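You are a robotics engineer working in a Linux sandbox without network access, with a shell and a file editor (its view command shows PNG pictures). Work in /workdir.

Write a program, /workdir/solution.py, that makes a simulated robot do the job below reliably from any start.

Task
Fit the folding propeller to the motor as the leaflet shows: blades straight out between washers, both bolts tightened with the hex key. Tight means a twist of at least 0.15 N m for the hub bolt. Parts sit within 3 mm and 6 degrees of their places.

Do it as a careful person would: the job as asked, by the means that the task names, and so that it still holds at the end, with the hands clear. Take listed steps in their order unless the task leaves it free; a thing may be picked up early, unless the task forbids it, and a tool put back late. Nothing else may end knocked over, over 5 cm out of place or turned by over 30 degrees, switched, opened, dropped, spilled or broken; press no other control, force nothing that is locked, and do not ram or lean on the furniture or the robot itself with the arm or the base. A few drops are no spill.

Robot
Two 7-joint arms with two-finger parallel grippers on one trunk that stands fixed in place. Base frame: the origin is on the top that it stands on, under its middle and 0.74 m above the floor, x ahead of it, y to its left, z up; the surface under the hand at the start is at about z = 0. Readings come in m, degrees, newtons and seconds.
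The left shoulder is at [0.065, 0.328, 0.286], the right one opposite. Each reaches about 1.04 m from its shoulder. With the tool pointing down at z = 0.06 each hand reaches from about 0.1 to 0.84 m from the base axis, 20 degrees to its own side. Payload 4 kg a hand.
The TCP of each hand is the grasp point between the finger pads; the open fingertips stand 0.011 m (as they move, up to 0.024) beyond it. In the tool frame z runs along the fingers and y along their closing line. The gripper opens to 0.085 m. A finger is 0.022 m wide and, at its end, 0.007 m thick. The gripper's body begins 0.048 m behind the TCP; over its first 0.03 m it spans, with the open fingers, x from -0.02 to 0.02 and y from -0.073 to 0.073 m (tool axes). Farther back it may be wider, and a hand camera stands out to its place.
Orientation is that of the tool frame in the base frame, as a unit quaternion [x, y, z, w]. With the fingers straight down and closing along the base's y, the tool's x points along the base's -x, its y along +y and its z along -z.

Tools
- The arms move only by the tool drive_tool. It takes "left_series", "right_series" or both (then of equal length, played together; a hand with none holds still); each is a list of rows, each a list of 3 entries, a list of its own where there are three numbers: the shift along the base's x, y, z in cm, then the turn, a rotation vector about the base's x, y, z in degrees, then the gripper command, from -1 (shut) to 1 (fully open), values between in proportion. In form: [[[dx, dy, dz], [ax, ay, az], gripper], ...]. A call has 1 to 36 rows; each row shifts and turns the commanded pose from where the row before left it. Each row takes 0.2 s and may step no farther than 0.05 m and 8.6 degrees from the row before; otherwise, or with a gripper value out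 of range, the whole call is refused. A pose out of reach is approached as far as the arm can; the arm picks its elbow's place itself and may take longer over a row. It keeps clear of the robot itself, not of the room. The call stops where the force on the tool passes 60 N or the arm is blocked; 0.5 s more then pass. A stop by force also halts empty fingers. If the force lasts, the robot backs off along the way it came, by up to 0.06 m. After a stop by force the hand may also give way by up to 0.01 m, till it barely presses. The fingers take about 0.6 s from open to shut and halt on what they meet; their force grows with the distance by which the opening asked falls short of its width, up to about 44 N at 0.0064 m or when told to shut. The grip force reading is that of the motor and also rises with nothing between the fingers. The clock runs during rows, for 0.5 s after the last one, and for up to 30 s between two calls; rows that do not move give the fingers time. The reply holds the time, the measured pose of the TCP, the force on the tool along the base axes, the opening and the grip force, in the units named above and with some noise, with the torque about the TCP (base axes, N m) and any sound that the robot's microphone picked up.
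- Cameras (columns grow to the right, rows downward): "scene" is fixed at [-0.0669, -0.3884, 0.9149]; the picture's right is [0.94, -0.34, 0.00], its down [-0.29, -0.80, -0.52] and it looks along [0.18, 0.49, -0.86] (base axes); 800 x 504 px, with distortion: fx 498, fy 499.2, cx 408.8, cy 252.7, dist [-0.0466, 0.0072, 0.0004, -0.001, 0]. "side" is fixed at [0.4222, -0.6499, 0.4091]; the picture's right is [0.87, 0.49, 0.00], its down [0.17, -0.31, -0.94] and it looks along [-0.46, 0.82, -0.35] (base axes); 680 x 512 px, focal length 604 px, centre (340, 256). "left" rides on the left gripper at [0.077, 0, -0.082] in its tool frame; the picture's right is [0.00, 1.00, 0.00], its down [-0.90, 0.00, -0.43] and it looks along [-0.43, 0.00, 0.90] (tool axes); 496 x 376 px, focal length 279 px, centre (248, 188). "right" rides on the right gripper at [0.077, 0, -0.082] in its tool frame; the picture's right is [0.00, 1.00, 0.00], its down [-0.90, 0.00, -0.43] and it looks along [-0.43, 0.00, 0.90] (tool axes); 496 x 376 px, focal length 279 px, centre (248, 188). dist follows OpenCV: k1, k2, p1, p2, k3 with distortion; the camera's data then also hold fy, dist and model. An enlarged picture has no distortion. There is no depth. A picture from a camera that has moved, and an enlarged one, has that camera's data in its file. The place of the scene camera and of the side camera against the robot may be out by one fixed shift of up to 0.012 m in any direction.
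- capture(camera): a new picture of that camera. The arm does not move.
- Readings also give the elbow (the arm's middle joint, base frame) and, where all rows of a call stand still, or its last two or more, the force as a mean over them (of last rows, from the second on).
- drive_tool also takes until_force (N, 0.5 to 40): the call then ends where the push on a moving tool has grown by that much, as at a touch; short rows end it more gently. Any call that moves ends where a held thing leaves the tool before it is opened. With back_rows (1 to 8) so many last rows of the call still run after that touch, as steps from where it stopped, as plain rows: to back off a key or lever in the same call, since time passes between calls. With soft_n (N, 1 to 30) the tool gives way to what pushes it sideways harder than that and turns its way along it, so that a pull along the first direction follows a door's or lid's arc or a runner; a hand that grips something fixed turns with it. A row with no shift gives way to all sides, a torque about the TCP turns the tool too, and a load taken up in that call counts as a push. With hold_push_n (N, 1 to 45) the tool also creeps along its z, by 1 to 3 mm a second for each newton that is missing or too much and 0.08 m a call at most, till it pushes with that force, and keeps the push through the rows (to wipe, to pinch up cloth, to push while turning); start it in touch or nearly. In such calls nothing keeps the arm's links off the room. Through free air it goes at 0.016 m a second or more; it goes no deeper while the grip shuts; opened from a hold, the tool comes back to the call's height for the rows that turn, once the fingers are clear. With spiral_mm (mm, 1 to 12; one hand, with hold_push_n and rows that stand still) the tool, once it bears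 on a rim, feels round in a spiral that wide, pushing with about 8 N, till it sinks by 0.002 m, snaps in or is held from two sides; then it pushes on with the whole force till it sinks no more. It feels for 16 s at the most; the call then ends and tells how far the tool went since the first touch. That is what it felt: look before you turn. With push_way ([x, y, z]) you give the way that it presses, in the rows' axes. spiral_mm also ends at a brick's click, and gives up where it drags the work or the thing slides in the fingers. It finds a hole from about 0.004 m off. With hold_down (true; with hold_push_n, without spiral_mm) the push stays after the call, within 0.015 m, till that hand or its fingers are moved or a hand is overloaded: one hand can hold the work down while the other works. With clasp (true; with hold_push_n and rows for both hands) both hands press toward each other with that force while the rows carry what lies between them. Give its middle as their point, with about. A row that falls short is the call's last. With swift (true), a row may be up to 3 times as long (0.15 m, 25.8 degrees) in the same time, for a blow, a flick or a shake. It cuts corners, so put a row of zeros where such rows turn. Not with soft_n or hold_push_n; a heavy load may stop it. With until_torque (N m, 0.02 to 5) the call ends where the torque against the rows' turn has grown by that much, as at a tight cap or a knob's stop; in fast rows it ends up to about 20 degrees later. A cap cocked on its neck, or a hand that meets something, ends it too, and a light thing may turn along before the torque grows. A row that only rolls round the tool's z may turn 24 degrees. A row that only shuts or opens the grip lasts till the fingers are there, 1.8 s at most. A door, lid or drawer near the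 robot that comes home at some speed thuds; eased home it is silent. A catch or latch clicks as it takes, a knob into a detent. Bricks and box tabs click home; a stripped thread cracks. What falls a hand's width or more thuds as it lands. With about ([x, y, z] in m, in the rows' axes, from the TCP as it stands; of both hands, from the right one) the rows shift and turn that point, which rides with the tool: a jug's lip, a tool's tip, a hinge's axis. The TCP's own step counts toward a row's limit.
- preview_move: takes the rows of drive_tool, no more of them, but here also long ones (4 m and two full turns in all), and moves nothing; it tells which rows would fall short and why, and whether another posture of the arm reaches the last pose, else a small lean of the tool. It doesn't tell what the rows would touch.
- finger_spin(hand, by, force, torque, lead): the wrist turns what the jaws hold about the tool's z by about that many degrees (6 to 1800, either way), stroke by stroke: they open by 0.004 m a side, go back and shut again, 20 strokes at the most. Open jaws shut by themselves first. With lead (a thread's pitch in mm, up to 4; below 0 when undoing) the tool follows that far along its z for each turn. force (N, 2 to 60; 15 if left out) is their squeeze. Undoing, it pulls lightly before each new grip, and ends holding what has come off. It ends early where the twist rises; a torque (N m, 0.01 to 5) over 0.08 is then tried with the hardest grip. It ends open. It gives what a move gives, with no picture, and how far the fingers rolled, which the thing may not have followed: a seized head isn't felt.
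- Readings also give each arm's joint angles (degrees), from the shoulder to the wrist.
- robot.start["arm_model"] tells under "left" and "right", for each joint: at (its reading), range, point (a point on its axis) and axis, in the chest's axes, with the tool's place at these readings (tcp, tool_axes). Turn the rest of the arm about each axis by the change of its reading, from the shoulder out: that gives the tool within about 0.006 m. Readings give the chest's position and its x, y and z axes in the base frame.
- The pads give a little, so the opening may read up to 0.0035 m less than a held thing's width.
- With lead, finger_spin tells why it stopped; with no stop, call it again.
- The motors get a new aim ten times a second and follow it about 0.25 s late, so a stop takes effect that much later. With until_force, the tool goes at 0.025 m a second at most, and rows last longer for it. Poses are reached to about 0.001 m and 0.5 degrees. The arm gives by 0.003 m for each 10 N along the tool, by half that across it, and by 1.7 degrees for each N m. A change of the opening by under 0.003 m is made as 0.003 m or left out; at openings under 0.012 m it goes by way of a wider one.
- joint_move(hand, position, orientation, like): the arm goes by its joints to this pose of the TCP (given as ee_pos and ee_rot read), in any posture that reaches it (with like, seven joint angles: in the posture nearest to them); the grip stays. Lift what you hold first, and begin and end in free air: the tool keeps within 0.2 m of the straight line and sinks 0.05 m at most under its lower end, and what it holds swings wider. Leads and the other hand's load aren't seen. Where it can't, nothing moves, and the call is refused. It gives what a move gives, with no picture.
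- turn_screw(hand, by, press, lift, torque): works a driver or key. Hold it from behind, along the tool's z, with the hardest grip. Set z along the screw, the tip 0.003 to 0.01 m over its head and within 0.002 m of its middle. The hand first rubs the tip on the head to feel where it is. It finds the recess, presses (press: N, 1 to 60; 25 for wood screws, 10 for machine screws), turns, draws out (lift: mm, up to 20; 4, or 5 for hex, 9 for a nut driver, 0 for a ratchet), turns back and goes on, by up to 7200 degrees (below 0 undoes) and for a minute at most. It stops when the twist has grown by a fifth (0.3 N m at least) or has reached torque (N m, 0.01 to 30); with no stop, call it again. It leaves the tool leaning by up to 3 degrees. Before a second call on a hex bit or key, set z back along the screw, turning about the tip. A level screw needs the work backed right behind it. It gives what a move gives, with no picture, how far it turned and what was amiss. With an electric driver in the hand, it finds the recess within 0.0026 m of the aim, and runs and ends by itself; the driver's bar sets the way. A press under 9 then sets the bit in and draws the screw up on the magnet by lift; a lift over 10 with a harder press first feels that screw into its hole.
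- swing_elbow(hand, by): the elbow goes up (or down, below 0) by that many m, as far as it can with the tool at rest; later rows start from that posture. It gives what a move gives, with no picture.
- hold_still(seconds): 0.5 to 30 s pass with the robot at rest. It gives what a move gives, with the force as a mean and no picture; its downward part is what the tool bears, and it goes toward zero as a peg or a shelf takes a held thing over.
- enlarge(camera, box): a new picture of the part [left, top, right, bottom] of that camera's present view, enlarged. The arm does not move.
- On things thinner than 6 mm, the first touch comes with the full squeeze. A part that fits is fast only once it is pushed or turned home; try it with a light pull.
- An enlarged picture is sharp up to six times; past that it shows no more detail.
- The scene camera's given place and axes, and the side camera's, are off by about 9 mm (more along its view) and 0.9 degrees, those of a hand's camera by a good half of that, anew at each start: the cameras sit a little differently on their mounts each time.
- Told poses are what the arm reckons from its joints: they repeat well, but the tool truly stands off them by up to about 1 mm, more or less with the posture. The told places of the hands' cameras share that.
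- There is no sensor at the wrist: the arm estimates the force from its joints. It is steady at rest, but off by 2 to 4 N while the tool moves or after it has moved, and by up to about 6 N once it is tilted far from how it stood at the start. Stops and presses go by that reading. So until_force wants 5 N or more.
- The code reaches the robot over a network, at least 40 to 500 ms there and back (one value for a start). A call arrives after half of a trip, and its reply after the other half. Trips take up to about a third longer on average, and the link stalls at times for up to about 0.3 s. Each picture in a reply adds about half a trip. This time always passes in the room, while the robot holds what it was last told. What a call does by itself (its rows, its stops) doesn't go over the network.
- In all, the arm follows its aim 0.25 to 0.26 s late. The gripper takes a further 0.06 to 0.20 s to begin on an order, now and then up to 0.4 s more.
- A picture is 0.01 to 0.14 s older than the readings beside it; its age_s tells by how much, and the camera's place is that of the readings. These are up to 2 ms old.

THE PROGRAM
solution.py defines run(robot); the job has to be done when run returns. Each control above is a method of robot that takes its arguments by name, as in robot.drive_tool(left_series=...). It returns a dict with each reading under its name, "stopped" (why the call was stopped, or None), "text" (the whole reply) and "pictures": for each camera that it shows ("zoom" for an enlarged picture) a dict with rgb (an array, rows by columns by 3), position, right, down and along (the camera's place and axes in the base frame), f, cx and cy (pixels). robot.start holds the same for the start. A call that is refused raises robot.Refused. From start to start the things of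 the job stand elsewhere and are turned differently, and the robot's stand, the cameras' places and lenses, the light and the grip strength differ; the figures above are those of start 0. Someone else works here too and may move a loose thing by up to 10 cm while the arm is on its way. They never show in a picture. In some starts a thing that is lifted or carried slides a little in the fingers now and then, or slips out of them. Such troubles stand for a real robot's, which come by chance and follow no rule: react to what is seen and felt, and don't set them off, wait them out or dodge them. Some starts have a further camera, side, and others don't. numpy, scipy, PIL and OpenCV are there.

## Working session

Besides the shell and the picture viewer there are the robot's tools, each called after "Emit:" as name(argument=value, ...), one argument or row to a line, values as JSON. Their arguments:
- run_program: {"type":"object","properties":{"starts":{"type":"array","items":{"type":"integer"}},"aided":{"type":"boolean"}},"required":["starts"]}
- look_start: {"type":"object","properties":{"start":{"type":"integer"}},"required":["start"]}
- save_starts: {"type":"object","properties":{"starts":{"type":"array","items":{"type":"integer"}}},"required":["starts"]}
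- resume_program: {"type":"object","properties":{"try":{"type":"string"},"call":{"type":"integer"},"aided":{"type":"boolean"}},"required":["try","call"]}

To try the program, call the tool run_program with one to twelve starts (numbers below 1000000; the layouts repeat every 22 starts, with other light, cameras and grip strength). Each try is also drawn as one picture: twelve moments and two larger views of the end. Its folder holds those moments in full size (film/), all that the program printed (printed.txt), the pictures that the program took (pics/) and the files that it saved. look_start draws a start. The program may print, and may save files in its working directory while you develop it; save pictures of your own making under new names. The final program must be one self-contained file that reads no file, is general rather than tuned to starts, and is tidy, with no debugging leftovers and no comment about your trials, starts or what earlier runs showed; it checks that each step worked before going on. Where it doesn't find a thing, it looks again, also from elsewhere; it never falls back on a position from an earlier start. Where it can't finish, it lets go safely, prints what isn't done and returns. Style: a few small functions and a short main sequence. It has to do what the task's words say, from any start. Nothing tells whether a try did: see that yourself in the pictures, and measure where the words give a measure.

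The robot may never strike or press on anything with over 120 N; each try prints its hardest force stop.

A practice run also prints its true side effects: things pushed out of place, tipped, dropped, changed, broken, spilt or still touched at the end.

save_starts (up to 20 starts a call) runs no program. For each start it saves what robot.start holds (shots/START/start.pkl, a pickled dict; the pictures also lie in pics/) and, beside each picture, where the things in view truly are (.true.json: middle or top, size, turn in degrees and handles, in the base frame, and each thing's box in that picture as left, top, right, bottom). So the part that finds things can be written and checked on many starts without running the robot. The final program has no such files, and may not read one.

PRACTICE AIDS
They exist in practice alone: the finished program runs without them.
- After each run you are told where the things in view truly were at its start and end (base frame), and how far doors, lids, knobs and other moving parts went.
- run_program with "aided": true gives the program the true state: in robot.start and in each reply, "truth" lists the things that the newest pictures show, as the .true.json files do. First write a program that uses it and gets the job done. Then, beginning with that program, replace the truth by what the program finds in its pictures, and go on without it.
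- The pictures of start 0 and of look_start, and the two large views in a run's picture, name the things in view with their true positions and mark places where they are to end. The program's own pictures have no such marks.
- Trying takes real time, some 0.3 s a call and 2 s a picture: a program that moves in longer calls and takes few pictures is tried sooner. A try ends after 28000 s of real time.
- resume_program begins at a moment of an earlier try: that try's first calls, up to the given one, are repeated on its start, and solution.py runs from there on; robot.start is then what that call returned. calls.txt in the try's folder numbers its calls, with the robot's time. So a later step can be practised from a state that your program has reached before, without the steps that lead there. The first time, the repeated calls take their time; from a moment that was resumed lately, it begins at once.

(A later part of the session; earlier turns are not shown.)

```bash
cd /workdir; cat dev/src/g_finding.py
```

```text
# ---------------------------------------------------------------- finding

LOOKOUTS = [[(190, 620, 480), (190, 130, 480)],       # for the left arm
            [(290, 760, 450), (300, 330, 480), (60, 560, 500), (70, 110, 520)]]
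SURE = 0.62                             # a sighting that is as sure as this is believed at once
FLAT = (6, 6, 0.2, 0.05, 0.05, 4)       # the doubt in the pose of a thing that lies on a known level


def lookout(room, arm, place):
    """The best posture that has the arm's camera look down from a place, between its merit and the arm. Or None."""
    space, options = Space(room, arm, 15), []
    for yaw, lean in product(range(0, 360, 45), (0, -12)):
        bonus = 3 * arm.busy + lean / 4 - 6 * np.sqrt(np.sin(np.radians(yaw / 2)))
        found = postures_for(space, [at(*place, yaw) @ pointing_down(25.6 + lean) @ at(*-arm.mount[:3, 3])], OPEN)
        options += [(merit + bonus - effort(posture, arm.joints) / 2, posture, arm) for merit, posture in found]
    return finest(options)


def outlooks(room, near=None):
    """Takes a camera to one lookout after another, first to those round a place. Yields its arm at each."""
    close = [] if near is None else [(room.arms, at(*near[:2]) @ (*p, 1)) for p in ((0, 0, 300), *circle(120, 320, corners=4))]
    far = [([arm], np.multiply(place, (1, side, 1)))
           for places in LOOKOUTS for arm, side in zip(room.arms, (1, -1)) for place in places]
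    for arms, place in close + far:
        if found := finest(lookout(room, arm, place[:3]) for arm in arms):
            _, posture, arm = found
            with suppress(Trouble):
                arm.jaws(OPEN)
                travel(room, arm, posture)
                yield arm


def masked(room, view, solids=()):
    view.hand += [*room.robot_solids(), *solids]
    return view


def doubt_in(shape, T):
    """The doubt in the pose of a thing at rest. Where it is level, its height and slant are known."""
    level = any(abs(slant(T) - slant(S)) < 0.4 for S in (at(), BOLT_LYING, BOLT_TIPPED, KEY_LYING, KEY_UPENDED))
    turn = 4 if shape.spins is not ROUND else 10 if slant(T) > 30 and shape is BOLT else 0.01
    return (*FLAT[:5], turn) if level else (6, 6, 2 if shape.spins is ROUND else 5, 4, 4, turn)


def laid_out(view, shape, poses, pixel, solids):
    """The poses on the bare table, each shifted so that the pixel shows the thing's middle.

    They rest on the solids there, but not on those that stand higher over them than a step.
    """
    level, middle, found = view.sample(view.cover(solids, 0), pixel[None, None].round()).item(), shape.points.mean(0), {}
    for T, step in product(poses, (2, 14)):
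        S = at(z=level) @ T
        for _ in range(2):
            ceiling = put(S, shape.points)[:, 2].min() + step
            S = at(*(view.ground(pixel, put(S, middle)[2]) - put(T, middle))[:2]) @ T
            S = rested(put(S, shape.points), [solid for solid in solids if solid[:, 2].max() < ceiling]) @ S
        found[S.round(2).tobytes()] = S
    return list(found.values())


def blobs(room, view, shape):
    """The middles of the patches of a shape's first colour that are as large as a fingernail and not accounted for."""
    colour, marks = shape.paint[0]
    windings = [rig.solids()[1] for rig in room.every(RIG) if colour == "orange"]
    known = view.cover(windings + [solid for thing in room.every(shape) for solid in thing.solids()])
    _, _, stats, middles = cv2.connectedComponentsWithStats((view.colours[colour] * (known == 0)).astype(np.uint8))
    for pixel, area in zip(middles[1:], stats[1:, 4]):
        place = view.ground(pixel, marks[0, 2])
        if 150 < area / view.scale(place) ** 2 < 4000 and room.on_table(place):
            yield pixel


def painted_things(room, views, shape):
    """The poses at which the views show a painted shape standing on the table, the clearest first."""
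    turns, mark, fits = np.array([at(z=TRAY_TOP * (shape is KEY), yaw=yaw) for yaw in range(0, 360, 3)]), shape.paint[0][1].mean(0), []
    for view, pixel in [(view, pixel) for view in views for pixel in blobs(room, view, shape)]:
        poses = at(*view.ground(pixel, put(turns[0], mark)[2])[:2]) @ turns @ at(*-mark[:2])
        if agreement(views, shape, poses).max() > 0.65:
            score, T = best_painted(views, shape, poses, (3, 3, 0, 0, 0, 1))
            fit = max((match(view, shape, [T], 5, FLAT) for view in views), key=lambda fit: fit.quality * min(fit.seen, 100))
            if score > 0.75 and fit.quality > 0.6:
                fits.append((score + fit.quality, fit.pose))
    return [T for _, T in sorted(fits, key=lambda fit: -fit[0])]


def joint_fit(views, shape, T, doubt=(5, 5, 5, 10, 10, 4)):
    return refine([(view, view.cover(view.hand)) for view in views], shape, T, doubt)


def best_lean(views, shape, T):
    """The best fit in several views, at any slant, that leaves a shape's first colour about where the pose T has it."""
    mark = at(*shape.paint[0][1].mean(0))
    leans = product(range(-48, 49, 8 if shape is KEY else 24), (0, -4, 4))
    guesses = [T @ mark @ pose(turn=(roll, pitch, 0)) @ inv(mark) for roll, pitch in leans]
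    for _ in range(3):
        fit = max((joint_fit(views, shape, S) for S in guesses), key=lambda fit: fit.quality)
        guesses = [fit.pose]
    level = joint_fit(views, shape, at(*fit.pose[:2, 3], TRAY_TOP * (shape is KEY), heading(fit.pose[:, 0])), FLAT)
    return level if level.quality > fit.quality - 0.1 and fit.pose[2, 3] < 12 else fit


def fallen_things(room, views, shape):
    """Yields the poses, at any height and slant, at which two or more views show a large thing, each after how surely."""
    turns = np.array([at(yaw=yaw) @ pose(turn=(0, pitch, 0)) for yaw in range(0, 360, 4) for pitch in range(-32, 33, 8)])
    for looks, turned in RESTS[shape]:
        mark = looks.paint[0][1].mean(0)
        for pixel in blobs(room, views[-1], looks):
            poses = np.vstack([at(*views[-1].ground(pixel, z)) @ turns @ at(*-mark) for z in range(4, 220, 5)])
            lowest = (poses[:, 2, :3] @ looks.points[::20].T).min(1) + poses[:, 2, 3]
            score, T = best_painted(views, looks, poses[(lowest > -8) & (lowest < 95)], (3, 3, 3, 1, 1, 1))
            if score > 0.7:
                fit = best_lean(views, looks, T)
                yield min(fit.quality, *agreement(views, looks, fit.pose[None])) - 0.1, fit.pose @ turned


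def look_round(room, thing):
    """Measures a large thing from all sides, and tells a blade's or the plate's faces apart."""
    points = put(thing.pose, thing.shape.points)
    views = [masked(room, arm.zoom(points, 40)) for arm in islice(outlooks(room, thing.middle()), 5)]
    shape, turned = min(RESTS[thing.shape], key=lambda rest: abs(slant(rest[1]) - slant(thing.pose)))
    T = best_lean(views, shape, thing.pose @ inv(turned)).pose @ turned
    thing.pose = at(z=max(0, -put(T, thing.shape.points)[:, 2].min())) @ T
    if on_bare_table := shape in (BLADE, PLATE) and room.room_round(thing, [T]) > 4:
        thing.pose = at(*T[:2, 3], 0, heading(T[:, 0]))
    if shape is PLATE:
        thing.face_up = all(agreement([view], BLANK_FACE, thing.pose[None]) < 0.85 for view in views)
    elif on_bare_table:
        fits = [joint_fit(views, BLADE, thing.pose @ S) for S in (at(), BLADE_ROLLED)]
        thing.face_up = bool(np.mean([fit.pose[2, 1] for fit in fits]) > BLADE_ROLLED[2, 1] / 3)
    elif shape is BLADE:
        thing.face_up = None        # only on the bare table does it show


def swung_fit(views, T):
    """The best fit of a blade that has swung about its post from the pose T."""
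    poses = np.array([T @ at(yaw=yaw) @ pose(turn=(0, pitch, 0)) for yaw in np.arange(-120, 120, 0.5) for pitch in (-3, 0, 4)])
    return joint_fit(views, BLADE, poses[agreement(views, BLADE, poses).argmax()], (1, 1, 1, 3, 3, 3))


def look_down_on(room, thing):
    """Measures a part on the motor from above, as far as those on top of it let it show."""
    hidden = [solid for other in room.things if other.middle()[2] > thing.middle()[2] + 2 for solid in other.solids()]
    views = []
    for arm in islice(outlooks(room, thing.middle()), 4):
        fit = match(arm.zoom(put(thing.pose, thing.shape.points), 15, thing.shape), thing.shape, [thing.pose], 5, FLAT, hidden)
        if fit.quality < 0.6 and thing.shape is BLADE:
            views.append(masked(room, arm.snap(), hidden))
            fit = swung_fit(views, thing.pose) if len(views) > 2 else fit
        if fit.quality > 0.6:
            thing.pose = fit.pose
            return
    raise Lost(thing)


def find_leaflet(room, views):
    """The leaflet stands behind the motor, on the side to which the tray has the key."""
    behind = at(*room.the(RIG).pose[:3, 3], heading(room.the(TRAY).pose[:, 0]))
    poses = [behind @ at(*DICE.uniform((40, -220, 0, -35), (320, 220, 0, 35))) for _ in range(20000)]
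    score, T = best_painted(views, LEAFLET, poses, (14, 14, 0, 0, 0, 4))
    return [T] if score > 0.7 else []


def table_outline(views):
    """The corners of the green top, as far as the views show it."""
    pixels = [np.argwhere(cv2.erode(view.colours["green"], np.ones((7, 7))))[::7, ::-1] for view in views]
    return cv2.convexHull(np.float32([view.ground(p, 0)[:2] for view, some in zip(views, pixels) for p in some]))


def survey(room):
    """Looks the table over from above, till all the large things are found."""
    large, views = (RIG, TRAY, KEY, BLADE, PLATE), []
    for arm in outlooks(room):
        views.append(masked(room, arm.snap()))
        if len(views) < 4:
            continue
        room.table = table_outline(views)
        for shape in filter(room.lacks, large):
            room.add(shape, painted_things(room, views, shape))
        if room.every(RIG) and room.every(TRAY) and room.lacks(LEAFLET):
            room.add(LEAFLET, find_leaflet(room, views))
        if not any(map(room.lacks, (*large, LEAFLET))):
            break
    if any(map(room.lacks, (RIG, TRAY, LEAFLET))):
        raise Trouble("the motor, the tray and the leaflet are not all to be seen")
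    room.unknown = 45.0


def spots(view, mask, size):
    """The pixels where something of about this size is whiter than its ground, the plainest first."""
    span, white = size * view.scale(view.ground(view.centre, 0)), view.rgb.min(2)
    odd = cv2.subtract(white, cv2.medianBlur(white, 2 * int(1.2 * span) + 1)).astype(np.float32)
    odd = cv2.GaussianBlur(odd * (mask == 0), (0, 0), span / 3)
    peaks = np.argwhere((odd == cv2.dilate(odd, np.ones((int(span / 1.5),) * 2))) & (odd > 2))
    return sorted(peaks[:, ::-1].astype(float), key=lambda p: -odd[int(p[1]), int(p[0])])[:8]


def is_empty(view, sleeve):
    """An empty sleeve shows its black bore."""
    top = sleeve @ at(z=SLEEVE_TOP - TRAY_TOP)
    inside = view.brightness(put(top, np.vstack([circle(radius, 0) for radius in (1, 2, 3, 4)])))
    return np.percentile(inside, 20) < 0.65 * np.median(view.brightness(put(top, circle(12, 0))))


def likeness(view, shape, fit, mask):
    """How surely a fit shows a washer or a bolt: both are lighter than the ground round them, and have no strong colour."""
    on, beside = (put(fit.pose, marks) for _, marks in shape.paint)
    lighter = min(np.median(view.brightness(on)) / np.median(view.brightness(beside)) - 1, 0.5)
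    coloured = view.sample(sum(view.colours[hue] for hue in ("red", "orange", "yellow")), view.project(on)[None]).mean()
    in_sight = view.shows(put(fit.pose, shape.points), mask).mean()
    return (min(fit.quality, 0.35 + 1.5 * lighter) + lighter / 4) * min(1, in_sight / 0.8) - max(0, coloured - 0.3)


def stray_fit(view, shape, pixel, solids):
    """The likeliest pose in which a washer or a bolt has come to rest about a pixel, after its likeness."""
    if shape is BOLT:
        poses = [at(yaw=yaw) @ T for yaw in ROUND for T in (BOLT_LYING, BOLT_TIPPED)] + [pose((0, 0, BOLT_LONG), (180, 0, 0))]
    else:
        poses = [at()] + [at(yaw=yaw) @ pose((0, 0, z), (0, lean, 0)) for yaw in ROUND[::2] for z, lean in ((5.6, 22), (13, 60))]
        poses += [at(yaw=yaw) @ pose((0, 0, 14.2), (0, 88, 0)) for yaw in ROUND]
    poses = laid_out(view, shape, poses, pixel, solids)
    mask = view.cover(view.hand + [solid for solid in solids if solid[:, 2].max() > poses[0][2, 3] + 7])
    trials = sorted((slide(view, shape, T, mask, 7) for T in poses), key=lambda trial: -trial[0])
    fits = [refine([(view, mask)], shape, T, doubt_in(shape, T)) for _, T in trials[:10]]
    fits = [(likeness(view, shape, fit, mask) + 0.06 * (slant(fit.pose) < 1), fit) for fit in fits]
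    sure, fit = max(fits, key=lambda f: f[0] + f[1].quality - 0.5 * (slant(f[1].pose) > 150))     # a bolt's head alone fits any way up
    return sure, fit.pose


def small_things(room, arm, view, shape):
    """Yields the poses of the washers or bolts that an enlarged view shows, each after how surely. The seated ones come first."""
    seats = [room.the(TRAY).pose @ T for T in (PEGS if shape is WASHER else SLEEVES)]
    seats += [plate.pose @ T for plate in room.every(PLATE) for T in HOLES if plate.step and shape is BOLT]
    for seat in seats:
        fit = match(view, shape, [seat], 3, FLAT)
        if fit.quality > 0.75 and fit.seen > 20 and (shape is WASHER or not is_empty(view, seat)):
            yield fit.quality, fit.pose
    known = [thing for other in (WASHER, BOLT, LEAFLET) for thing in room.every(other) if room.lies_open(thing)]
    mask = view.cover(view.hand + [solid for thing in known for solid in thing.solids()])
    pixels = [pixel for pixel in spots(view, mask, 30 if shape is WASHER else 18) if room.on_table(view.ground(pixel, 5))]
    for sure, T in sorted((stray_fit(view, shape, pixel, room.solids()) for pixel in pixels), key=lambda stray: -stray[0]):
        if sure > 0.5:
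            place = Thing(shape, T).middle()
            close = arm.zoom(place, 40, shape)
            yield stray_fit(close, shape, close.project(place), room.solids())


def sightings(room, arm, views, shape, near):
    """Yields the poses at which an arm's camera may see a shape from its lookout, each after how surely."""
    if shape in RESTS:
        yield from sorted(fallen_things(room, views, shape) if len(views) > 1 else (), key=lambda seen: -seen[0])
        return
    for tile in sorted(product((-1, 0, 1), repeat=2), key=norm):
        place = views[-1].ground(views[-1].centre + tile * views[-1].size / 3, 0) if any(tile) else near
        if room.on_table(place, -60):
            yield from small_things(room, arm, masked(room, arm.zoom(place, 115, shape)), shape)


def believed(room, shape, near):
    """Yields the poses at which a shape is seen, first about a place, then all over the table.

    The longer it looks the less it asks, and it asks more at a place where it has been sure before.
    """
    views, hunches = [], []
    for count, arm in enumerate(outlooks(room, near)):
        least, views = max(SURE - 0.015 * count, 0.48), [*views[-2:], masked(room, arm.snap())]
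        for sure, T in sightings(room, arm, views, shape, near):
            hunches.append((sure - min(0.1, 0.04 * sum(distance(T, S) < 10 for S in room.finds)), T))
            if hunches[-1][0] > SURE:
                yield T
        yield from (T for sure, T in sorted(hunches, key=lambda hunch: -hunch[0]) if sure > least)


def search(room, shape, near):
    """Looks for the lacking things of a shape."""
    known = len(room.things)
    room.add(shape, believed(room, shape, near))
    if room.lacks(shape):
        raise Trouble(f"a {shape.name} is nowhere to be seen")
    for thing in room.things[known:]:
        room.finds.append(thing.pose)
        if shape in RESTS:
            look_round(room, thing)


def survey_tray(room):
    """Measures the tray from close by, and finds the washers and bolts."""
    tray = room.the(TRAY)
    for arm in islice(outlooks(room, put(tray.pose, (-85, 0, 0))), 1):
        views = {shape: masked(room, arm.zoom(put(tray.pose, (-85, 0, TRAY_TOP)), 115, shape)) for shape in (WASHER, BOLT)}
        fit = match(views[BOLT], TRAY, [tray.pose], 12, FLAT)
        if fit.quality > 0.6:
            tray.pose = fit.pose
        for shape, view in views.items():
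            room.add(shape, (T for sure, T in small_things(room, arm, view, shape) if sure > SURE))
    for shape in filter(room.lacks, COUNT):
        search(room, shape, tray.middle())
```

```bash
cd /workdir; cat dev/src/h_handling.py dev/src/i_key.py dev/src/j_main.py
```

```text
# ---------------------------------------------------------------- handling

FROM_AFAR = 5.0     # how far off a part may seem when it is seen from a lookout
ASIDE = np.array([at(*shift) for radius in (20, 40, 60) for shift in circle(radius, 0, corners=12)])
PECKS = [(0, 0)] * 2 + [tuple(p[:2]) for r, count in ((0.9, 6), (1.9, 8), (2.9, 9)) for p in circle(r, 0, corners=count)]
LEANS = (0, 3, -3, 6, -6, 1.5, -1.5)        # where the tip of a bolt may be that has tipped between the fingers


def close_up(arm, thing):
    """An enlarged picture of a thing, or of a blade's root."""
    points = thing.shape.points
    return arm.zoom(put(thing.pose, points[points[:, 0] < 70]), 20 if thing.shape is BOLT else 13, thing.shape)


def look_again(room, arm, thing):
    """Measures a thing anew from close by."""
    arm.jaws(LOOKING)
    shape, view, others = thing.shape, close_up(arm, thing), room.solids(but=thing)
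    if shape in (WASHER, BOLT) and slant(thing.pose) > 3:
        (sure, T), least = stray_fit(view, shape, view.project(thing.middle()), others), 0.4
    else:
        hidden, doubt = [solid for solid in others if solid[:, 2].max() > thing.middle()[2]], doubt_in(shape, thing.pose)
        rolled = BLADE_ROLLED if shape is BLADE and thing.face_up is False else at()
        guesses = [at(z=z) @ thing.pose @ rolled for z in ((0, -6, 6) if doubt[2] > 2 else (0,))]
        fit = match(view, shape, guesses, 8, doubt, hidden)
        sure, T, least = fit.quality, fit.pose @ inv(rolled), 0.75 if shape is BOLT else 0.6
    if sure < least:
        raise Lost(thing)
    thing.pose = T


def feel_down(arm, depth):
    """Lowers the hand till it, or what it holds, touches. Tells whether it did within the depth."""
    return bool(arm.move(at(z=-depth) @ arm.aim, stride=1.5, until_force=7))


def pick(room, thing, stop):
    """Takes a part up. Gives the stop at which it can be put back."""
    arm, grip, tries = stop.arm, stop.grasp, room.misses_at(thing)
    arm.jaws(LOOKING)
    travel(room, arm, stop.posture)
    room.misses.append(stop)
    with suppress(*[Lost] * (tries > 0)):       # found here a second time, it is only hidden from this side
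        look_again(room, arm, thing)
    change = min((step_between(stop.pose, thing.pose @ at(yaw=spin)) for spin in thing.shape.spins), key=lambda s: norm(s[3:]))
    if norm(change[:3]) > 9 or norm(change[3:]) > 12:
        raise Trouble(f"the {thing.shape.name} has moved")
    thing.pose = nudged(stop.pose, change)
    tool = thing.pose @ inv(grip.in_hand)
    arm.jaws(grip.opening)
    try:
        arm.move(at(z=14) @ tool)
        touched = feel_down(arm, 14 + grip.delve)
        if touched and arm.tool[2, 3] > tool[2, 3] + 2.5:
            raise Trouble(f"the hand met something above the {thing.shape.name}")
        if touched and thing.shape is WASHER:
            arm.move(at(z=-1.5) @ arm.tool)         # or the fingertips would ride up over it
        if thing.shape is BOLT and not thing.is_fallen():
            arm.jaws(0, 17)                         # the first squeeze turns its head square, and tips it
        arm.jaws(*(33, 30, 27, 24) * (thing.shape is WASHER), 0)       # snapped at, a washer jumps away
        if abs(arm.gap + 1 - grip.width) > 4:
            arm.jaws(grip.opening)
            raise Lost(thing)
        arm.part, arm.in_hand, arm.least_gap, thing.step = thing, inv(arm.tool) @ thing.pose, arm.gap - 4, None
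        back = stop._replace(pose=at(z=grip.drop) @ arm.held)
    finally:
        arm.move(at(z=RISE) @ tool)
    room.misses.pop()
    return back


def marks_of(base):
    return put(base.pose, np.vstack([loop for loop, _ in MARKS[base.shape].rims]))


def base_at(room, T):
    """The thing that has a seat at the pose T, or None for a plain place."""
    bases = [plate for plate in room.every(PLATE) if plate.step] + [room.the(RIG), room.the(TRAY)]
    return next((base for base in bases if norm(marks_of(base)[:, :2] - T[:2, 3], axis=1).min() < 25), None)


def seat_on(base, T):
    """The pose T in the frame of a base, centred on the hole or post that it is meant for."""
    seat = inv(base.pose) @ T
    for centre in (loop.mean(0)[:2] for loop, _ in MARKS[base.shape].rims):
        if norm(centre - seat[:2, 3]) < 8:
            seat[:2, 3] = centre
    return seat


def free_poses(room, arm, poses):
    """Those of the poses, all close by, to which the hand can bring what it holds."""
    space = Space(room, arm, without=arm.part)
    return (T for T in poses if space.on_the_way(arm.chain.polished(arm.joints[None], T @ inv(arm.in_hand))) > 3)


def vantage(room, arm, marks, T):
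    """A pose near T for the held part, at which the camera sees the marks past it."""
    view, part = arm.wide_view, arm.part

    def sight(S):
        tool = S @ inv(arm.in_hand)
        view.camera = tool @ arm.mount
        solids = [put(tool, solid) for solid in finger_solids(arm.gap)] + part.shape.placed(S) + room.solids(but=part)
        return min(view.shows(marks + (0, 0, 0.5), view.cover(solids, 1)).mean(), 0.45) - distance(S, T) / 400

    return next(free_poses(room, arm, takewhile(lambda S: S is not T, sorted([T, *(ASIDE @ T)], key=sight, reverse=True))), T)


def check_hold(arm):
    """Measures how the part sits in the fingers."""
    shape = arm.part.shape
    lean, (slip, turn) = 0.3 if shape is BOLT else 3, (0.1, 0.01) if shape.spins is ROUND else (1, 2)
    fit = match(close_up(arm, arm.part), shape, [arm.held], 8, (3, 3, slip, lean, lean, turn))
    if fit.quality > 0.5:
        arm.in_hand = inv(arm.tool) @ fit.pose


def check_key_hold(room, arm, T):
    """The same for the key, which may have swung or slid. Its dark tip needs a place near T with plain ground behind it."""
    sight = (arm.held - arm.tool @ arm.mount)[:3, 3]
    clutter = np.vstack([put(thing.pose, thing.shape.points) for thing in room.things if thing is not arm.part])
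    clutter, fits = clutter[clutter[:, 2] > 12], []
    shifts = [pose((0, 0, KEY_LONG - 12 - slip), (0, swing, 0)) @ at(z=12 - KEY_LONG)
              for slip, swing in product((0, 4, 8), np.arange(-15, 16, 1.5))]
    plainest = sorted(ASIDE @ T, key=lambda S: -norm(np.cross(clutter - S[:3, 3], sight), axis=1).min())
    for S in [*islice(free_poses(room, arm, plainest), 4), T]:
        arm.bring(S)
        fit = match(close_up(arm, arm.part), HELD_KEY, arm.held @ np.array(shifts), 8, (3, 3, 2, 3, 3, 2))
        fits.append((fit.quality, inv(arm.tool) @ fit.pose))
        if fit.quality > 0.88:
            break
    arm.in_hand = finest([(0.7, arm.in_hand), *fits])[1]


def line_up(room, arm, base, seat):
    """Measures the held part and the base that has its seat. Gives the height at which it is clear of the base."""
    goal, marks = base.pose @ seat, marks_of(base)
    marks = marks[norm(marks[:, :2] - goal[:2, 3], axis=1) < (70 if base.shape is not TRAY else 10)]
    clear = max(marks[:, 2].max() - goal[2, 3], 0) + 4
    above = at(z=clear + 4) @ goal
    arm.bring(vantage(room, arm, marks, above))
    view = arm.zoom(marks.mean(0), np.ptp(marks[:, :2], axis=0).max() / 2 + 18)
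    turn = 0.5 if base.shape is PLATE else 0.01        # the long edges of the others have shown their turn better
    fit = match(view, MARKS[base.shape], [base.pose], 6, (4, 4, 0.05, 0.01, 0.01, turn), room.solids(but=base))
    if fit.quality > 0.6:
        base.pose = fit.pose
    if arm.part.shape is KEY:
        check_key_hold(room, arm, above)
    else:
        check_hold(arm)
    return clear


def lower_onto(room, arm, goal):
    """Lowers the held part to its goal, feeling round for the seat where it catches. Gives the goal as found."""
    base = base_at(room, goal)
    if not base:
        arm.bring(at(z=14) @ goal)
        feel_down(arm, 15)
        return goal
    seat, across = seat_on(base, goal), np.cross(arm.tool[:3, 1], (0, 0, 1))[:2]
    for attempt, peck in enumerate(np.outer(LEANS, across) if arm.part.shape is BOLT else PECKS):
        if attempt in (0, 1, 8, 16):
            clear = line_up(room, arm, base, seat)
        above = at(*peck, clear) @ base.pose @ seat
        arm.bring(above)
        feel_down(arm, clear + 1)
        if arm.held[2, 3] < goal[2, 3] + max(1.8, 0.4 * (clear - 4)):
            return base.pose @ seat
        arm.bring(above)
    raise Trouble(f"the {arm.part.shape.name} does not go onto its seat")


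def set_down(room, stop):
    arm, part = stop.arm, stop.arm.part
    travel(room, arm, stop.posture)
    height, goal = arm.tool[2, 3], stop.pose
    try:
        with suppress(Lost):        # it may have dropped into its seat
            goal = lower_onto(room, arm, goal)
            for T in way_on(part.shape, goal, stop.grasp)[0]:
                arm.move(T)
        part.pose, arm.part = at(z=-stop.grasp.drop) @ goal, None
        arm.jaws(stop.grasp.opening)
        for T in way_on(part.shape, goal, stop.grasp)[1]:
            arm.move(T)
    finally:
        arm.rise_to(height)
    if not part.face_up:
        raise Lost(part)        # it has to be looked at from all sides
    look_again(room, arm, part)


def let_go(arm):
    """If there is something between the shut fingers, lowers it till it rests, wherever that is, and opens."""
    if arm.grip == -1 and arm.gap > 1.5:
        arm.part, height = None, arm.tool[2, 3]
        arm.move(at(z=-height) @ arm.tool, stride=20, until_force=7)
        arm.jaws(arm.gap + 12)
        arm.rise_to(height)


def carry(room, thing, move):
    """Takes a part from one stop to another. If it can't be set down there, it goes back."""
    back = pick(room, thing, move.first)
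    try:
        set_down(room, move.second)
    except Trouble:
        if back.arm.part:
            set_down(room, back)
        raise


def drag(room, thing):
    """Presses the shut fingertips on a part that can't be grasped where it is, and draws it into the open."""
    arm, posture, tool, shift = plan_drag(room, thing)
    outside = at(*shift[:2], 6) @ tool
    arm.jaws(0)
    travel(room, arm, posture)
    arm.move(outside)
    if not arm.move(at(z=6) @ tool, stride=5, until_force=12):
        feel_down(arm, 18)
        arm.move(at(z=-1.5) @ arm.tool)
        arm.move(at(*shift) @ arm.aim, stride=5, until_force=20)
    arm.move(outside)
    arm.rise_to(tool[2, 3] + RISE)
    thing.pose = at(*shift) @ thing.pose
    raise Lost(thing)


def straighten(room, blade, goal):
    """Turns a blade that is on its post, but off its rest, back onto it. That undoes any tightening."""
    arm, posture, (_, first, *swing, above) = plan_swing(room, blade, goal)
    arm.jaws(60)
    travel(room, arm, posture)
    if not arm.move(first, stride=5, until_force=7):
        arm.jaws(50, 45, 40, 0)
        for T in swing:
            arm.move(T, stride=5, until_force=15)
        arm.jaws(60)
    arm.rise_to(above[2, 3])
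    for bolt in room.every(BOLT):
        bolt.tight = False
    blade.pose = goal
    look_down_on(room, blade)


def next_places(room, thing, goal):
    """Where a part may go next: to its goal, or to where it is stood up, turned over or looked at first."""
    if thing.is_fallen() and thing.shape is KEY:
        return [goal @ at(yaw=yaw) for yaw in range(0, 180, 30)]
    if thing.is_fallen():
        sleeves = [room.the(TRAY).pose @ T for T in SLEEVES]
        return [T for T in sleeves if all(distance(T, bolt.pose) > 5 for bolt in room.every(BOLT))]
    if thing.face_up:
        return [goal]
    return [T if thing.face_up is None else on_end(thing.shape, T) for T in resting_places(room, thing)]


def check_seat(room, thing, step, slack=2.5):
    """Marks a part as fitted if it was last seen in the step's seat, to within the slack. Tells whether it was."""
    goal = room.the(step.base).pose @ step.seat
    turn = min(norm(step_between(goal, thing.pose @ at(yaw=spin))[3:]) for spin in thing.shape.spins)
    askew = {BLADE: min(1.2 + room.setbacks / 3, 2.5), PLATE: 3}.get(thing.shape, 10)
    if distance(goal, thing.pose) < slack + 1.5 * (thing.shape is KEY) and turn < askew:
        thing.step = step.number
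    return thing.step == step.number


def is_in_the_way(room, thing):
    """Whether a part lies on the motor's stand."""
    x, y, _ = put(inv(room.the(RIG).pose) @ thing.pose, thing.shape.points).T
    return ((abs(x) < 200) & (abs(y) < 52)).any()


def fit_part(room, step):
    """Moves a loose part to its seat, or a step toward it. One that has fallen on the motor comes first."""
    goal = room.the(step.base).pose @ step.seat
    loose = sorted((thing for thing in room.every(step.shape) if not thing.step),
                   key=lambda thing: distance(thing.pose, goal) + 30 * slant(thing.pose))
    loose = [thing for thing in loose if is_in_the_way(room, thing) and room.setbacks < 8] or loose
    if check_seat(room, loose[0], step):
        return
    for blade in (thing for thing in loose if thing.shape is BLADE and distance(thing.pose, goal) < 8):
        straighten(room, blade, goal)
        check_seat(room, blade, step, FROM_AFAR)
        return
    for thing in loose:
        stubborn = room.misses_at(thing) > 3 and DICE.random() < 0.5
        if not stubborn and not room.is_under_blade(thing) and (move := plan_move(room, thing, next_places(room, thing, goal))):
            carry(room, thing, move)
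            check_seat(room, thing, step)
            return
    if step.shape in LYING and not loose[-1].is_fallen():
        raise Trouble(f"neither arm can bring a {step.shape.name} to its place")
    drag(room, loose[-1])


# ---------------------------------------------------------------- key work

SOCKET = 4.8        # depth of the hexagon in a bolt's head
PLAY = 8.0          # how far the key turns from the middle of the hexagon before it drives
TWIST = 0.45        # N m; three times what is asked, since the arm reads a twist only roughly

Sweep = namedtuple("Sweep", "merit angle pose posture")     # pose: the key's at the start of a stroke


def widest_sweep(space, bolt, stop):
    """The widest clockwise stroke that the hand can make with the key on a bolt's head, or None."""
    keys = [at(*bolt.pose[:3, 3]) @ at(z=BOLT_LONG - SOCKET - 4, yaw=-yaw) for yaw in ROUND]
    tools = [T @ inv(stop.grasp.in_hand) for T in keys]
    free = [bool(postures_for(space, [T], stop.grasp.width)) for T in tools]
    for angle in (180, 120, 60):
        sweeps = []
        for first in range(len(ROUND)):
            run = np.arange(first, first + angle // 15 + 2) % len(ROUND)
            poses = [at(z=RISE / 2) @ tools[first]] + [tools[i] for i in (*run[::2], run[-1])]
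            for merit, posture in postures_for(space, poses, stop.grasp.width) if all(free[i] for i in run) else ():
                if merit > -7 - space.room.setbacks:
                    sweeps.append(Sweep(merit - effort(posture, stop.posture) - 900 / angle, angle, keys[first], posture))
        if sweeps:
            return finest(sweeps)
    return None


def plan_key(room, bolts):
    """A stop at which to take the key, and the sweep for each of the bolts (None where there is none)."""
    key, plans = room.the(KEY), []
    for arm, grip in product(room.arms, grasps(KEY, key.pose, key.pose)):
        space = Space(room, arm, without=key)
        if stop := finest(stops_at(space, KEY, key.pose, grip)):
            sweeps = [widest_sweep(space, bolt, stop) for bolt in bolts]
            if any(sweeps):
                plans.append((stop.merit + sum(sweep.merit if sweep else -100 for sweep in sweeps), stop, sweeps))
    if not plans:
        raise Trouble("neither arm can work the key")
    return finest(plans)[1:]


def turn_key(arm, axis, *marks, **options):
    """Takes the key through marks of yaw and height about an upright axis. Tells whether it was stopped."""
    now = inv(axis) @ arm.aim @ arm.in_hand
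    z, yaw, tools = now[2, 3], marks[0][0] + (heading(now[:, 0]) - marks[0][0] + 160) % 360 - 160, [arm.aim]
    for next_yaw, next_z in marks:
        count = int(max(abs(next_yaw - yaw) / 8, abs(next_z - z) / 4)) + 1
        tools += [axis @ at(0, 0, *mark) @ inv(arm.in_hand) for mark in np.linspace((z, yaw), (next_z, next_yaw), count + 1)[1:]]
        yaw, z = next_yaw, next_z
    return bool(arm.drive([step_between(a, b) for a, b in zip(tools, tools[1:])], **options))


def touch(arm, place, start, depth):
    """Lowers the key's tip at a place, from the height start, till it touches. Gives the height that it comes to."""
    arm.bring(place @ at(z=start))
    feel_down(arm, depth)
    return arm.held[2, 3]


def bears_twist(arm, axis, idle):
    """Turns on by small steps, and tells whether the bolt comes to hold against the whole twist."""
    yaw, z = heading((inv(axis) @ arm.held)[:, 0]), arm.held[2, 3]
    for turned in range(3, 25, 3):
        turn_key(arm, axis, (yaw - turned, z))
        twist = abs(arm.moment[2] - idle)
        if twist > TWIST:
            break
    turn_key(arm, axis, (yaw + PLAY / 2, z))
    return twist > TWIST


def find_head(room, arm, bolt, sweep):
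    """Finds a bolt by eye and by touch. Gives its axis, and the heights of the plate and of its head."""
    plate = room.the(PLATE)
    seat, floor = seat_on(plate, sweep.pose), plate.pose[2, 3] + PLATE_THICK
    travel(room, arm, sweep.posture)
    line_up(room, arm, plate, at(z=14) @ seat)
    axis, above = plate.pose @ seat, floor + 20
    inward, axis[2, 3] = (plate.pose - axis)[:2, 3] / POST, 0
    short = floor - touch(arm, at(*20 * inward) @ axis, above, 28)
    sight = (arm.held - arm.tool @ arm.mount)[:3, 3]        # the tip was seen along this line, and is now felt on it
    arm.in_hand = inv(arm.tool) @ at(*sight * short / sight[2]) @ arm.held
    arm.rise_to(arm.tool[2, 3] + 20)
    top = touch(arm, at(*4.5 * inward) @ axis, above, 15)
    arm.rise_to(arm.tool[2, 3] + above - top)
    arm.bring(axis @ at(7, 0, above))
    view = arm.zoom(put(axis, (0, 0, top)), 18)
    head = match(view, HEAD, [axis @ at(z=top)], 7, (2, 2, 0.05, 0.01, 0.01, 0.01), arm.part.solids())
    if head.quality < 0.6:
        raise Lost(bolt)
    return at(*(head.pose - axis)[:2, 3]) @ axis, floor, top


def tighten(arm, angle, axis, floor, top):
    """Drives one bolt home stroke by stroke. Tells whether it is down on the plate and tight.

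    The bolt's axis is known better than the key's tip, so each time the tip finds the socket its place in the hand is set right.
    """
    lowest, misses, in_hand = floor + BOLT_LONG - SHANK - SOCKET, 0, arm.in_hand
    for _ in range(80 if top > floor + 6 else 0):
        arm.in_hand = in_hand @ at(*PECKS[misses])
        z, idle = touch(arm, axis, top + 2, SOCKET + 5), arm.moment[2]
        if not max(lowest, top - SOCKET) - 2 < z < top + 1.5 or misses == 16:
            break       # the key is beside the head, or has slid in the fingers
        if top - z > 0.6:
            inside, off_axis = top - z > 3, (inv(axis) @ arm.held)[:2, 3]
            if turn_key(arm, axis, (-angle - PLAY, z + 0.3 if inside else z - 2.2), until_torque=TWIST):
                return bears_twist(arm, axis, idle) and arm.held[2, 3] < lowest + 1.5
            if not inside:
                feel_down(arm, 4)
                z = arm.held[2, 3]
            turn_key(arm, axis, (-angle, z + 0.3), (-angle, top + 3), (0, top + 3))
            if top - z > 3:
                top, in_hand, misses = z + SOCKET - angle / 360 * PITCH, arm.in_hand @ at(*-off_axis / 2), -1
        else:
            arm.bring(axis @ at(z=top + 3))
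        misses += 1
    return False


def key_round(room, step):
    """Takes the key and tightens those of the loose bolts that it can. It goes back then, or once it has slid in the fingers."""
    key, loose = room.the(KEY), [bolt for bolt in room.every(BOLT) if not bolt.tight]
    stop, sweeps = plan_key(room, loose)
    arm, home = stop.arm, pick(room, key, stop)
    try:
        for bolt, sweep in zip(loose, sweeps):
            for _ in range(3 if sweep else 0):
                if bolt.tight or abs((inv(stop.grasp.in_hand) @ arm.in_hand)[2, 3]) > 3:
                    break
                try:
                    bolt.tight = tighten(arm, sweep.angle, *find_head(room, arm, bolt, sweep))
                finally:
                    arm.rise_to((at(z=RISE / 2) @ sweep.pose @ inv(stop.grasp.in_hand))[2, 3])
    finally:
        if arm.part:
            set_down(room, home)
            check_seat(room, key, step)


# ---------------------------------------------------------------- main

Step = namedtuple("Step", "words work number shape base seat")
PLATE_STEP, KEY_STEP = 7, 10        # the key follows the nine parts


def stack():
    """The leaflet's parts in their order: each with the thing that it goes on, and its seat there."""
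    z = BAR_TOP
    for shape, thick in ((WASHER, WASHER_THICK), (BLADE, ROOT_THICK), (WASHER, WASHER_THICK)):
        yield from ((shape, RIG, at(yaw=yaw) @ at(POST, 0, z)) for yaw in (0, 180))
        z += thick
    yield PLATE, RIG, at(z=z)
    yield from ((BOLT, PLATE, hole) for hole in HOLES)


def fittings():
    return [Step(f"fit a {part[0].name}", fit_part, number, *part) for number, part in enumerate(stack(), 1)]


def open_steps(room):
    """What is still to do, in its order."""
    key = (KEY_STEP, KEY, TRAY, room.key_seat)
    steps = [step for step in [*fittings(), Step("put the key in its tube", fit_part, *key)]
             if all(thing.step != step.number for thing in room.things)]
    return steps + [Step("tighten a bolt", key_round, *key)] * (2 - sum(bolt.tight for bolt in room.every(BOLT)))


def find_again(room, thing):
    room.things.remove(thing)
    search(room, thing.shape, thing.middle())


def inspect(room):
    """Looks whether the fitted plate, washers and blades are still in their seats, as far as they lie open."""
    for step in fittings()[PLATE_STEP - 1::-1]:
        for part in [thing for thing in room.things if thing.step == step.number and room.lies_open(thing)]:
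            try:
                part.step = None
                look_down_on(room, part)
                check_seat(room, part, step, FROM_AFAR)
            except Lost:
                find_again(room, part)


def work(room):
    """Takes step after step and tries again what fails. It looks the work over after a mishap, before the key and at the end."""
    fewest = np.inf
    while steps := open_steps(room):
        room.setbacks, fewest = room.setbacks + 1 if len(steps) >= fewest else 0, min(fewest, len(steps))
        if room.setbacks > 24:
            raise Trouble(f"it does not work to {steps[0].words}")
        lost = []
        try:
            steps[0].work(room, steps[0])
        except Lost as trouble:
            lost.append(trouble.thing)
        except Trouble as trouble:
            print(f"Trying again: {trouble}.")
        lost += [arm.part for arm in room.arms if arm.part]
        for arm in room.arms:
            let_go(arm)
        for thing in lost:
            find_again(room, thing)
        if lost or steps[0].number == KEY_STEP - 1 or not open_steps(room):
            inspect(room)


def get_ready(room):
    for arm in room.arms:
        arm.rise_to(400)
    for arm in room.arms:
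        arm.calibrate()
    survey(room)
    survey_tray(room)
    key = room.the(KEY)
    key.step, room.key_seat = KEY_STEP, at(z=TRAY_TOP, yaw=heading((inv(room.the(TRAY).pose) @ key.pose)[:, 0]))


def clear_away(room):
    """Puts down whatever is still in a hand, and parks the arms."""
    for arm in room.arms:
        let_go(arm)
    for arm in room.arms:
        if arm.busy:
            travel(room, arm, PARKED)


def run(robot):
    room = Room(robot)
    try:
        get_ready(room)
        work(room)
    except Trouble as trouble:
        print(f"Stopped: {trouble}. Not done: {', '.join(step.words for step in open_steps(room))}.")
    clear_away(room)
```

```bash
cd /workdir; cat dev/multistress.py dev/stress.py | head -80; cat dev/dr.py; cat dev/dbg.py | head -120
```

```text
import sys,os; os.environ['OMP_NUM_THREADS']='1'; sys.path.insert(0,'/workdir/dev')
import sol,dbg,time,stress; dbg.hook(); dbg.CAP[0]=1700
def run(robot):
    r=dbg.Counting(robot); stress.install(r,rate=.55,most=2,quick=True)
    try: sol.run(r)
    except SystemError as e: print(e)
    print('calls',r.n,'time',r.t,'cpu %.0f'%time.process_time())
"""Drops each part once on purpose, to practise the recovery."""
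import sol,dbg,time,zlib
from sol import *
def install(robot,rate=1.0,shapes=None,seed=None,most=1,quick=False):
    rng=np.random.default_rng(int(time.time()) if seed is None else seed); done=[]; cur=[None]; plan=[None]
    for name in ('fit_part','key_round'):
        def make(f):
            def g(room,step):
                cur[0]=step.number; return f(room,step)
            return g
        setattr(sol,name,make(getattr(sol,name)))
    def drop(arm,v):
        thing=arm.part; arm.part=None; p=arm.held[:3,3].round()
        step=np.r_[v*0.2,0,0,0]; g=arm.grip; arm.grip=float(2*(arm.gap+9)/OPEN-1)
        arm.drive([step,step]); arm.drive([-step,-step]); thing.pose=arm.held
        dbg.log('DROP',thing.shape.name,p,v.round()); raise Lost(thing)
    _travel=sol.travel; _swing=Arm.swing; _way=sol.waypoints
    def travel(room,arm,goal):
        plan[0]=None
        if arm.part and done.count(cur[0])<(most*2 if cur[0]==10 else most) and (not shapes or arm.part.shape.name in shapes) and np.abs(goal-arm.joints).max()>15:
            if rng.random()<rate: done.append(cur[0]); plan[0]=[min(1,rng.uniform(0,1.2)),arm.tool.copy(),arm.chain.forward(goal[None])[0][0],room]
        _travel(room,arm,goal)
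        if plan[0] and arm.part:
            plan[0]=None; arm.move(at(*rng.normal(0,8,2),-rng.uniform(0,30))@arm.aim); drop(arm,np.zeros(3))
    def swing(arm,posture):
        if plan[0] and arm.part:
            u,A,B,room=plan[0]; ps=np.linspace(arm.joints,posture,20); Ts=arm.chain.forward(ps)[0]
            for i,T in enumerate(Ts):
                if i and u<1 and distance(T,A)/(distance(T,A)+distance(T,B))>u:
                    plan[0]=None; _swing(arm,ps[i]); v=(T-Ts[i-1])[:3,3]*(1,1,0); drop(arm,v/norm(v)*rng.uniform(0,100))
        return _swing(arm,posture)
    sol.travel=travel; Arm.swing=swing
    if quick:
        def find_head(room,arm,bolt,sweep): sol.travel(room,arm,sweep.posture); return ()
        sol.find_head=find_head; sol.tighten=lambda *a: True
"""one line per mishap"""
import sys,re,glob
for d in sorted(sum((glob.glob('/workdir/runs/'+a) for a in sys.argv[1:]),[])):
    print('==',d[14:]); out=[]; last=None
    for l in open(d+'/trace.txt'):
        n=int(l[1:l.index(']')]); l=re.sub(r'\s+',' ',l).replace('[ ','[').replace('. ',' ').replace('.]',']')
        if m:=re.search(r'STEP \d+ .* (\d+) t ',l):
            if m[1]!=last: out.append('\n%d S%s'%(n,m[1])); last=m[1]
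        elif m:=re.search(r'DROP (\w)',l): out.append('DROP')
        elif m:=re.search(r'\] found (\[.*?\]) slant (\d+)(?: TRUE-seen \[(.*?)\].*tilt (\d+))?',l):
            e=max(abs(float(x)) for x in m[3].split()) if m[3] else None
            out.append('F%s%s°%s'%(m[1],m[2],'?' if e is None else '' if e<3 and abs(int(m[2])%180-int(m[4])%180)<20 else '(off %.0f true %s°)'%(e,m[4])))
        elif '] drag' in l: out.append('drag')
        elif '] swing' in l: out.append('swing')
        elif '] pick' in l: out.append('p')
        elif m:=re.search(r'!! in (\w+) : (.*)',l):
            if not (out[-1] in('DROP','drag') and 'is lost' in m[2]): out.append('!%s%s'%(m[1],'' if 'is lost' in m[2] else '('+m[2].strip()[:34]+')'))
        elif m:=re.search(r'\] tight (\w)',l): out.append(m[1])
    print(re.sub(r'\n\d+ S\d+ p ?(?=\n)','',' '.join(out))); print(open(d+'/printed.txt').read().strip().split('\n')[-1][:100])
"""Development hooks: overlays of matches, a trace, checkpoints."""
import sol,os,pickle,time,traceback
from sol import *
np.set_printoptions(precision=2,suppress=True,linewidth=170)
CAP=[1400]; N=[0]; R=[None]; QUIET=[0]; TRUTH={}
def log(*a):
    with open('trace.txt','a') as f: print('[%d]'%(R[0].n if R[0] else 0),*a,file=f)
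def overlay(view,shape,T,mask=None,im=None,col=(0,0,255),k=2):
    if im is None: im=cv2.resize(view.rgb[...,::-1].copy(),None,fx=k,fy=k,interpolation=cv2.INTER_LINEAR)
    rows=model_edges(view,shape,T,view.cover([]) if mask is None else mask)
    for u,v in (view.project(put(T,rows[:,:3]))+.5)*k-.5: cv2.circle(im,(int(round(u)),int(round(v))),1,col,-1)
    return im
def slim(view): return dict(rgb=view.rgb,camera=view.camera.copy(),f=view.focal,cx=view.centre[0]+.5,cy=view.centre[1]+.5,hand=view.hand)
def unslim(d):
    v=View(d,d['camera']); v.hand=d['hand']; return v
def dump(view,shape,T,hidden,text,**more):
    os.makedirs('dbg',exist_ok=True); N[0]+=1
    im=overlay(view,shape,T,view.cover([*view.hand,*hidden]))
    cv2.putText(im,'%d %s %s'%(N[0],shape.name,text),(5,28),0,1,(0,255,255),2)
    name='dbg/%03d_%s'%(N[0],shape.name.replace(' ','_'))
    cv2.imwrite(name+'.jpg',im,[cv2.IMWRITE_JPEG_QUALITY,85])
    pickle.dump(dict(view=slim(view),hidden=list(hidden),shape=shape.name,**more),open(name+'.pkl','wb'))
def near_truth(shape,T):
    if not R[0] or shape.points is None: return ''
    c=put(T,shape.boxes[:,:3].mean(0) if 0 else (shape.points.max(0)+shape.points.min(0))/2)
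    k={'washer':'washer','blade':'blade','clamp plate':'plate','bolt':'bolt','hex key':'key','held key':'key'}.get(shape.name)
    ts=[t for t in R[0].truth if k and k in t['name']]
    if not ts: return ''
    t=min(ts,key=lambda t:norm(1000*np.array(t['centre'])-c))
    return 'TRUE-seen %s yaw %.1f tilt %.1f'%((1000*np.array(t['centre'])-c).round(1),(t['yaw']-heading(T[:,0])+90)%180-90,t['tilt'])
_match=sol.match
def match(view,shape,guesses,reach,doubt,hidden=()):
    fit=_match(view,shape,guesses,reach,doubt,hidden)
    if view.focal>300 and not QUIET[0] and fit.seen>11:
        if shape is HELD_KEY: guesses=[guesses[10],*guesses]
        dump(view,shape,fit.pose,hidden,'q%.2f n%d'%(fit.quality,fit.seen),guesses=guesses,reach=reach,doubt=doubt,fit=tuple(fit))
        log('   #%d'%N[0],sys._getframe(1).f_code.co_name,shape.name,'q%.2f n%d'%(fit.quality,fit.seen),step_between(guesses[0],fit.pose).round(1),near_truth(shape,fit.pose))
    return fit
import sys
def describe(stop):
    T=stop.pose@inv(stop.grasp.in_hand); tilt=np.degrees(np.arcsin(T[2,0]))
    return f"{stop.arm.side[0]} m{stop.merit:.1f} t{tilt:.0f} yaw{heading(np.cross(T[:3,1],(0,0,1))):.0f} at {stop.pose[:3,3].round()}"
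def wrap(name,before=None,after=None,owner=sol):
    f=getattr(owner,name)
    def g(*a,**k):
        if before: before(*a,**k)
        try: r=f(*a,**k)
        except Trouble as e:
            if not getattr(e,'told',0): e.told=1; log('!! in',name,':',e)
            raise
        if after: after(r,*a,**k)
        return r
    setattr(owner,name,g)
def hook():
    sol.match=match
    _sf=sol.stray_fit
    def stray_fit(view,shape,pixel,solids):
        QUIET[0]+=1; r=_sf(view,shape,pixel,solids); QUIET[0]-=1
        if r[0]>.5 or view.focal>900:
            dump(view,shape,r[1],[],'like %.2f'%r[0],pixel=pixel,solids=solids,fit=r,truth=R[0].truth if R[0] else []); log('   #%d'%N[0],'stray',shape.name,'%.2f'%r[0],'f%.0f'%view.focal,r[1][:3,3].round(),'slant %.0f head %.0f'%(slant(r[1]),heading(r[1][:,2])),near_truth(shape,r[1]))
        return r
    sol.stray_fit=stray_fit
    _ft=sol.fallen_things
    def fallen_things(room,views,shape):
        N[0]+=1; n=N[0]; os.makedirs('dbg',exist_ok=True); pickle.dump((room,views,shape,R[0].truth),open('dbg/%03d_fallen.pkl'%n,'wb'))
        for q,T in _ft(room,views,shape):
            cv2.imwrite('dbg/%03d_fallen.jpg'%n,overlay(views[-1],shape,T)); log('   #%d fallen'%n,shape.name,'q%.2f'%q,len(views),T[:3,3].round(),'slant %.1f'%slant(T),near_truth(shape,T)); yield q,T
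    sol.fallen_things=fallen_things
    def things(r,room): log('things',[(t.shape.name[:5],*map(int,t.middle().round())) for t in room.things])
    wrap('survey',after=things); wrap('survey_tray',after=things)
    wrap('search',before=lambda room,s,n:log('search',s.name,n.round()),after=lambda r,room,*a:log('found',room.things[-1].middle().round(),'slant %.0f'%slant(room.things[-1].pose),near_truth(room.things[-1].shape,room.things[-1].pose)))
    wrap('pick',before=lambda room,t,s:log(' pick',t.shape.name,describe(s),'w',s.grasp.width,s.grasp.opening),after=lambda r,room,t,s:log('   gap %.1f'%s.arm.gap))
    wrap('plan_drag',after=lambda r,room,t:log(' drag',t.shape.name,r[0].side,t.middle().round(),r[3].round(),'tilt %.0f'%(180-slant(r[2]))))
    wrap('set_down',before=lambda room,s:log(' set',describe(s)))
    def fd(arm,depth): arm.z0=arm.aim[2,3]
    wrap('feel_down',before=fd,after=lambda r,arm,depth:log('   feel',r,'short %.1f'%(arm.tool[2,3]-arm.z0+depth),'F',arm.force.round(),'z %.1f'%arm.held[2,3] if arm.part else ''))
    wrap('turn_key',after=lambda r,arm,axis,*m,**k:(k or len(m)==1) and log('   turn',r,'yaw %.0f z %.1f'%(heading((inv(axis)@arm.held)[:,0]),arm.held[2,3]),'M %.2f'%arm.moment[2],'F',arm.force.round(),'gap %.1f'%arm.gap))
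    wrap('touch',after=lambda r,arm,place,*a:log('      off',(inv(place)@arm.held)[:2,3].round(1),'tip',arm.in_hand[:3,3].round(1),'sl %.1f'%slant(arm.held)))
    wrap('bears_twist',after=lambda r,arm,*a:log('  bears',r,'M %.2f'%arm.moment[2]))
    wrap('tighten',before=lambda arm,angle,axis,floor,top:log(' tighten',angle,axis[:2,3].round(1),'floor %.1f top %.1f'%(floor,top)),after=lambda r,*a:log(' tight',r))
    wrap('vantage',after=lambda r,room,arm,m,T:distance(r,T)>1 and log('   aside %.0f'%distance(r,T)))
    for n in ('travel','get_ready','clear_away'): wrap(n)
    def begin(room,step):
        k=STEP[0]; STEP[0]+=1; save(room,str(k)); log('STEP',k,step.words,step.number,'t %.0f cpu %.0f'%(R[0].t,time.process_time()))
    for n in ('fit_part','key_round'): wrap(n,before=begin)
    wrap('route',after=lambda r,space,a,b,steady:steady and not r and log('   no level route'))
STEP=[0]
import copyreg
SH={s.name:s for s in [*vars(sol).values(),*MARKS.values()] if isinstance(s,Shape)}
def shape_named(n): return SH[n.replace('fallen key','lying key')]
copyreg.pickle(Shape,lambda s:(shape_named,(s.name,)))
copyreg.pickle(View,lambda v:(unslim,(slim(v),)))
class Counting:
    """Counts calls so that a checkpoint knows where to resume."""
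    def __init__(s,robot,n=0): s.r=robot; s.n=n; s.start=robot.start; s.Refused=robot.Refused; s.last=None; s.t=0; s.truth=[]; R[0]=s
    def __getattr__(s,name):
        if name.startswith('__'): raise AttributeError(name)
        f=getattr(s.r,name)
        def g(**k):
            s.n+=1
            if s.n>CAP[0]: raise SystemError('dev cap')
            try: s.last=f(**k)
            except s.Refused as e: log('REFUSED',name,e); raise
            if s.last.get('pictures'): s.truth=s.last.get('truth',[])
            st=s.last['stopped']; s.t=s.last.get('time',s.t)
            if st and 'changed by as much' not in st and 'torque' not in st: log('STOPPED',name,st[:200])
            for line in s.last['text'].split('\n'):
                if any(w in line for w in ('sound','thud','crack','out of reach')): log('TEXT',line[:200])
            return s.last
        return g
    def __reduce__(s): return (int,(s.n,))
def save(room,tag,**extra):
    pickle.dump((room,extra),open(f'state_{tag}.pkl','wb'))
def load(robot,path):
    room,extra=pickle.load(open(path,'rb')); r=Counting(robot,room.arms[0].robot)
    for arm in room.arms: arm.robot=r
    room.__dict__.setdefault('finds',[])
    return room,extra
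def resume(robot,folder,k):
    room,_=load(robot,'/workdir/runs/%s/state_%d.pkl'%(folder,k)); STEP[0]=k
```

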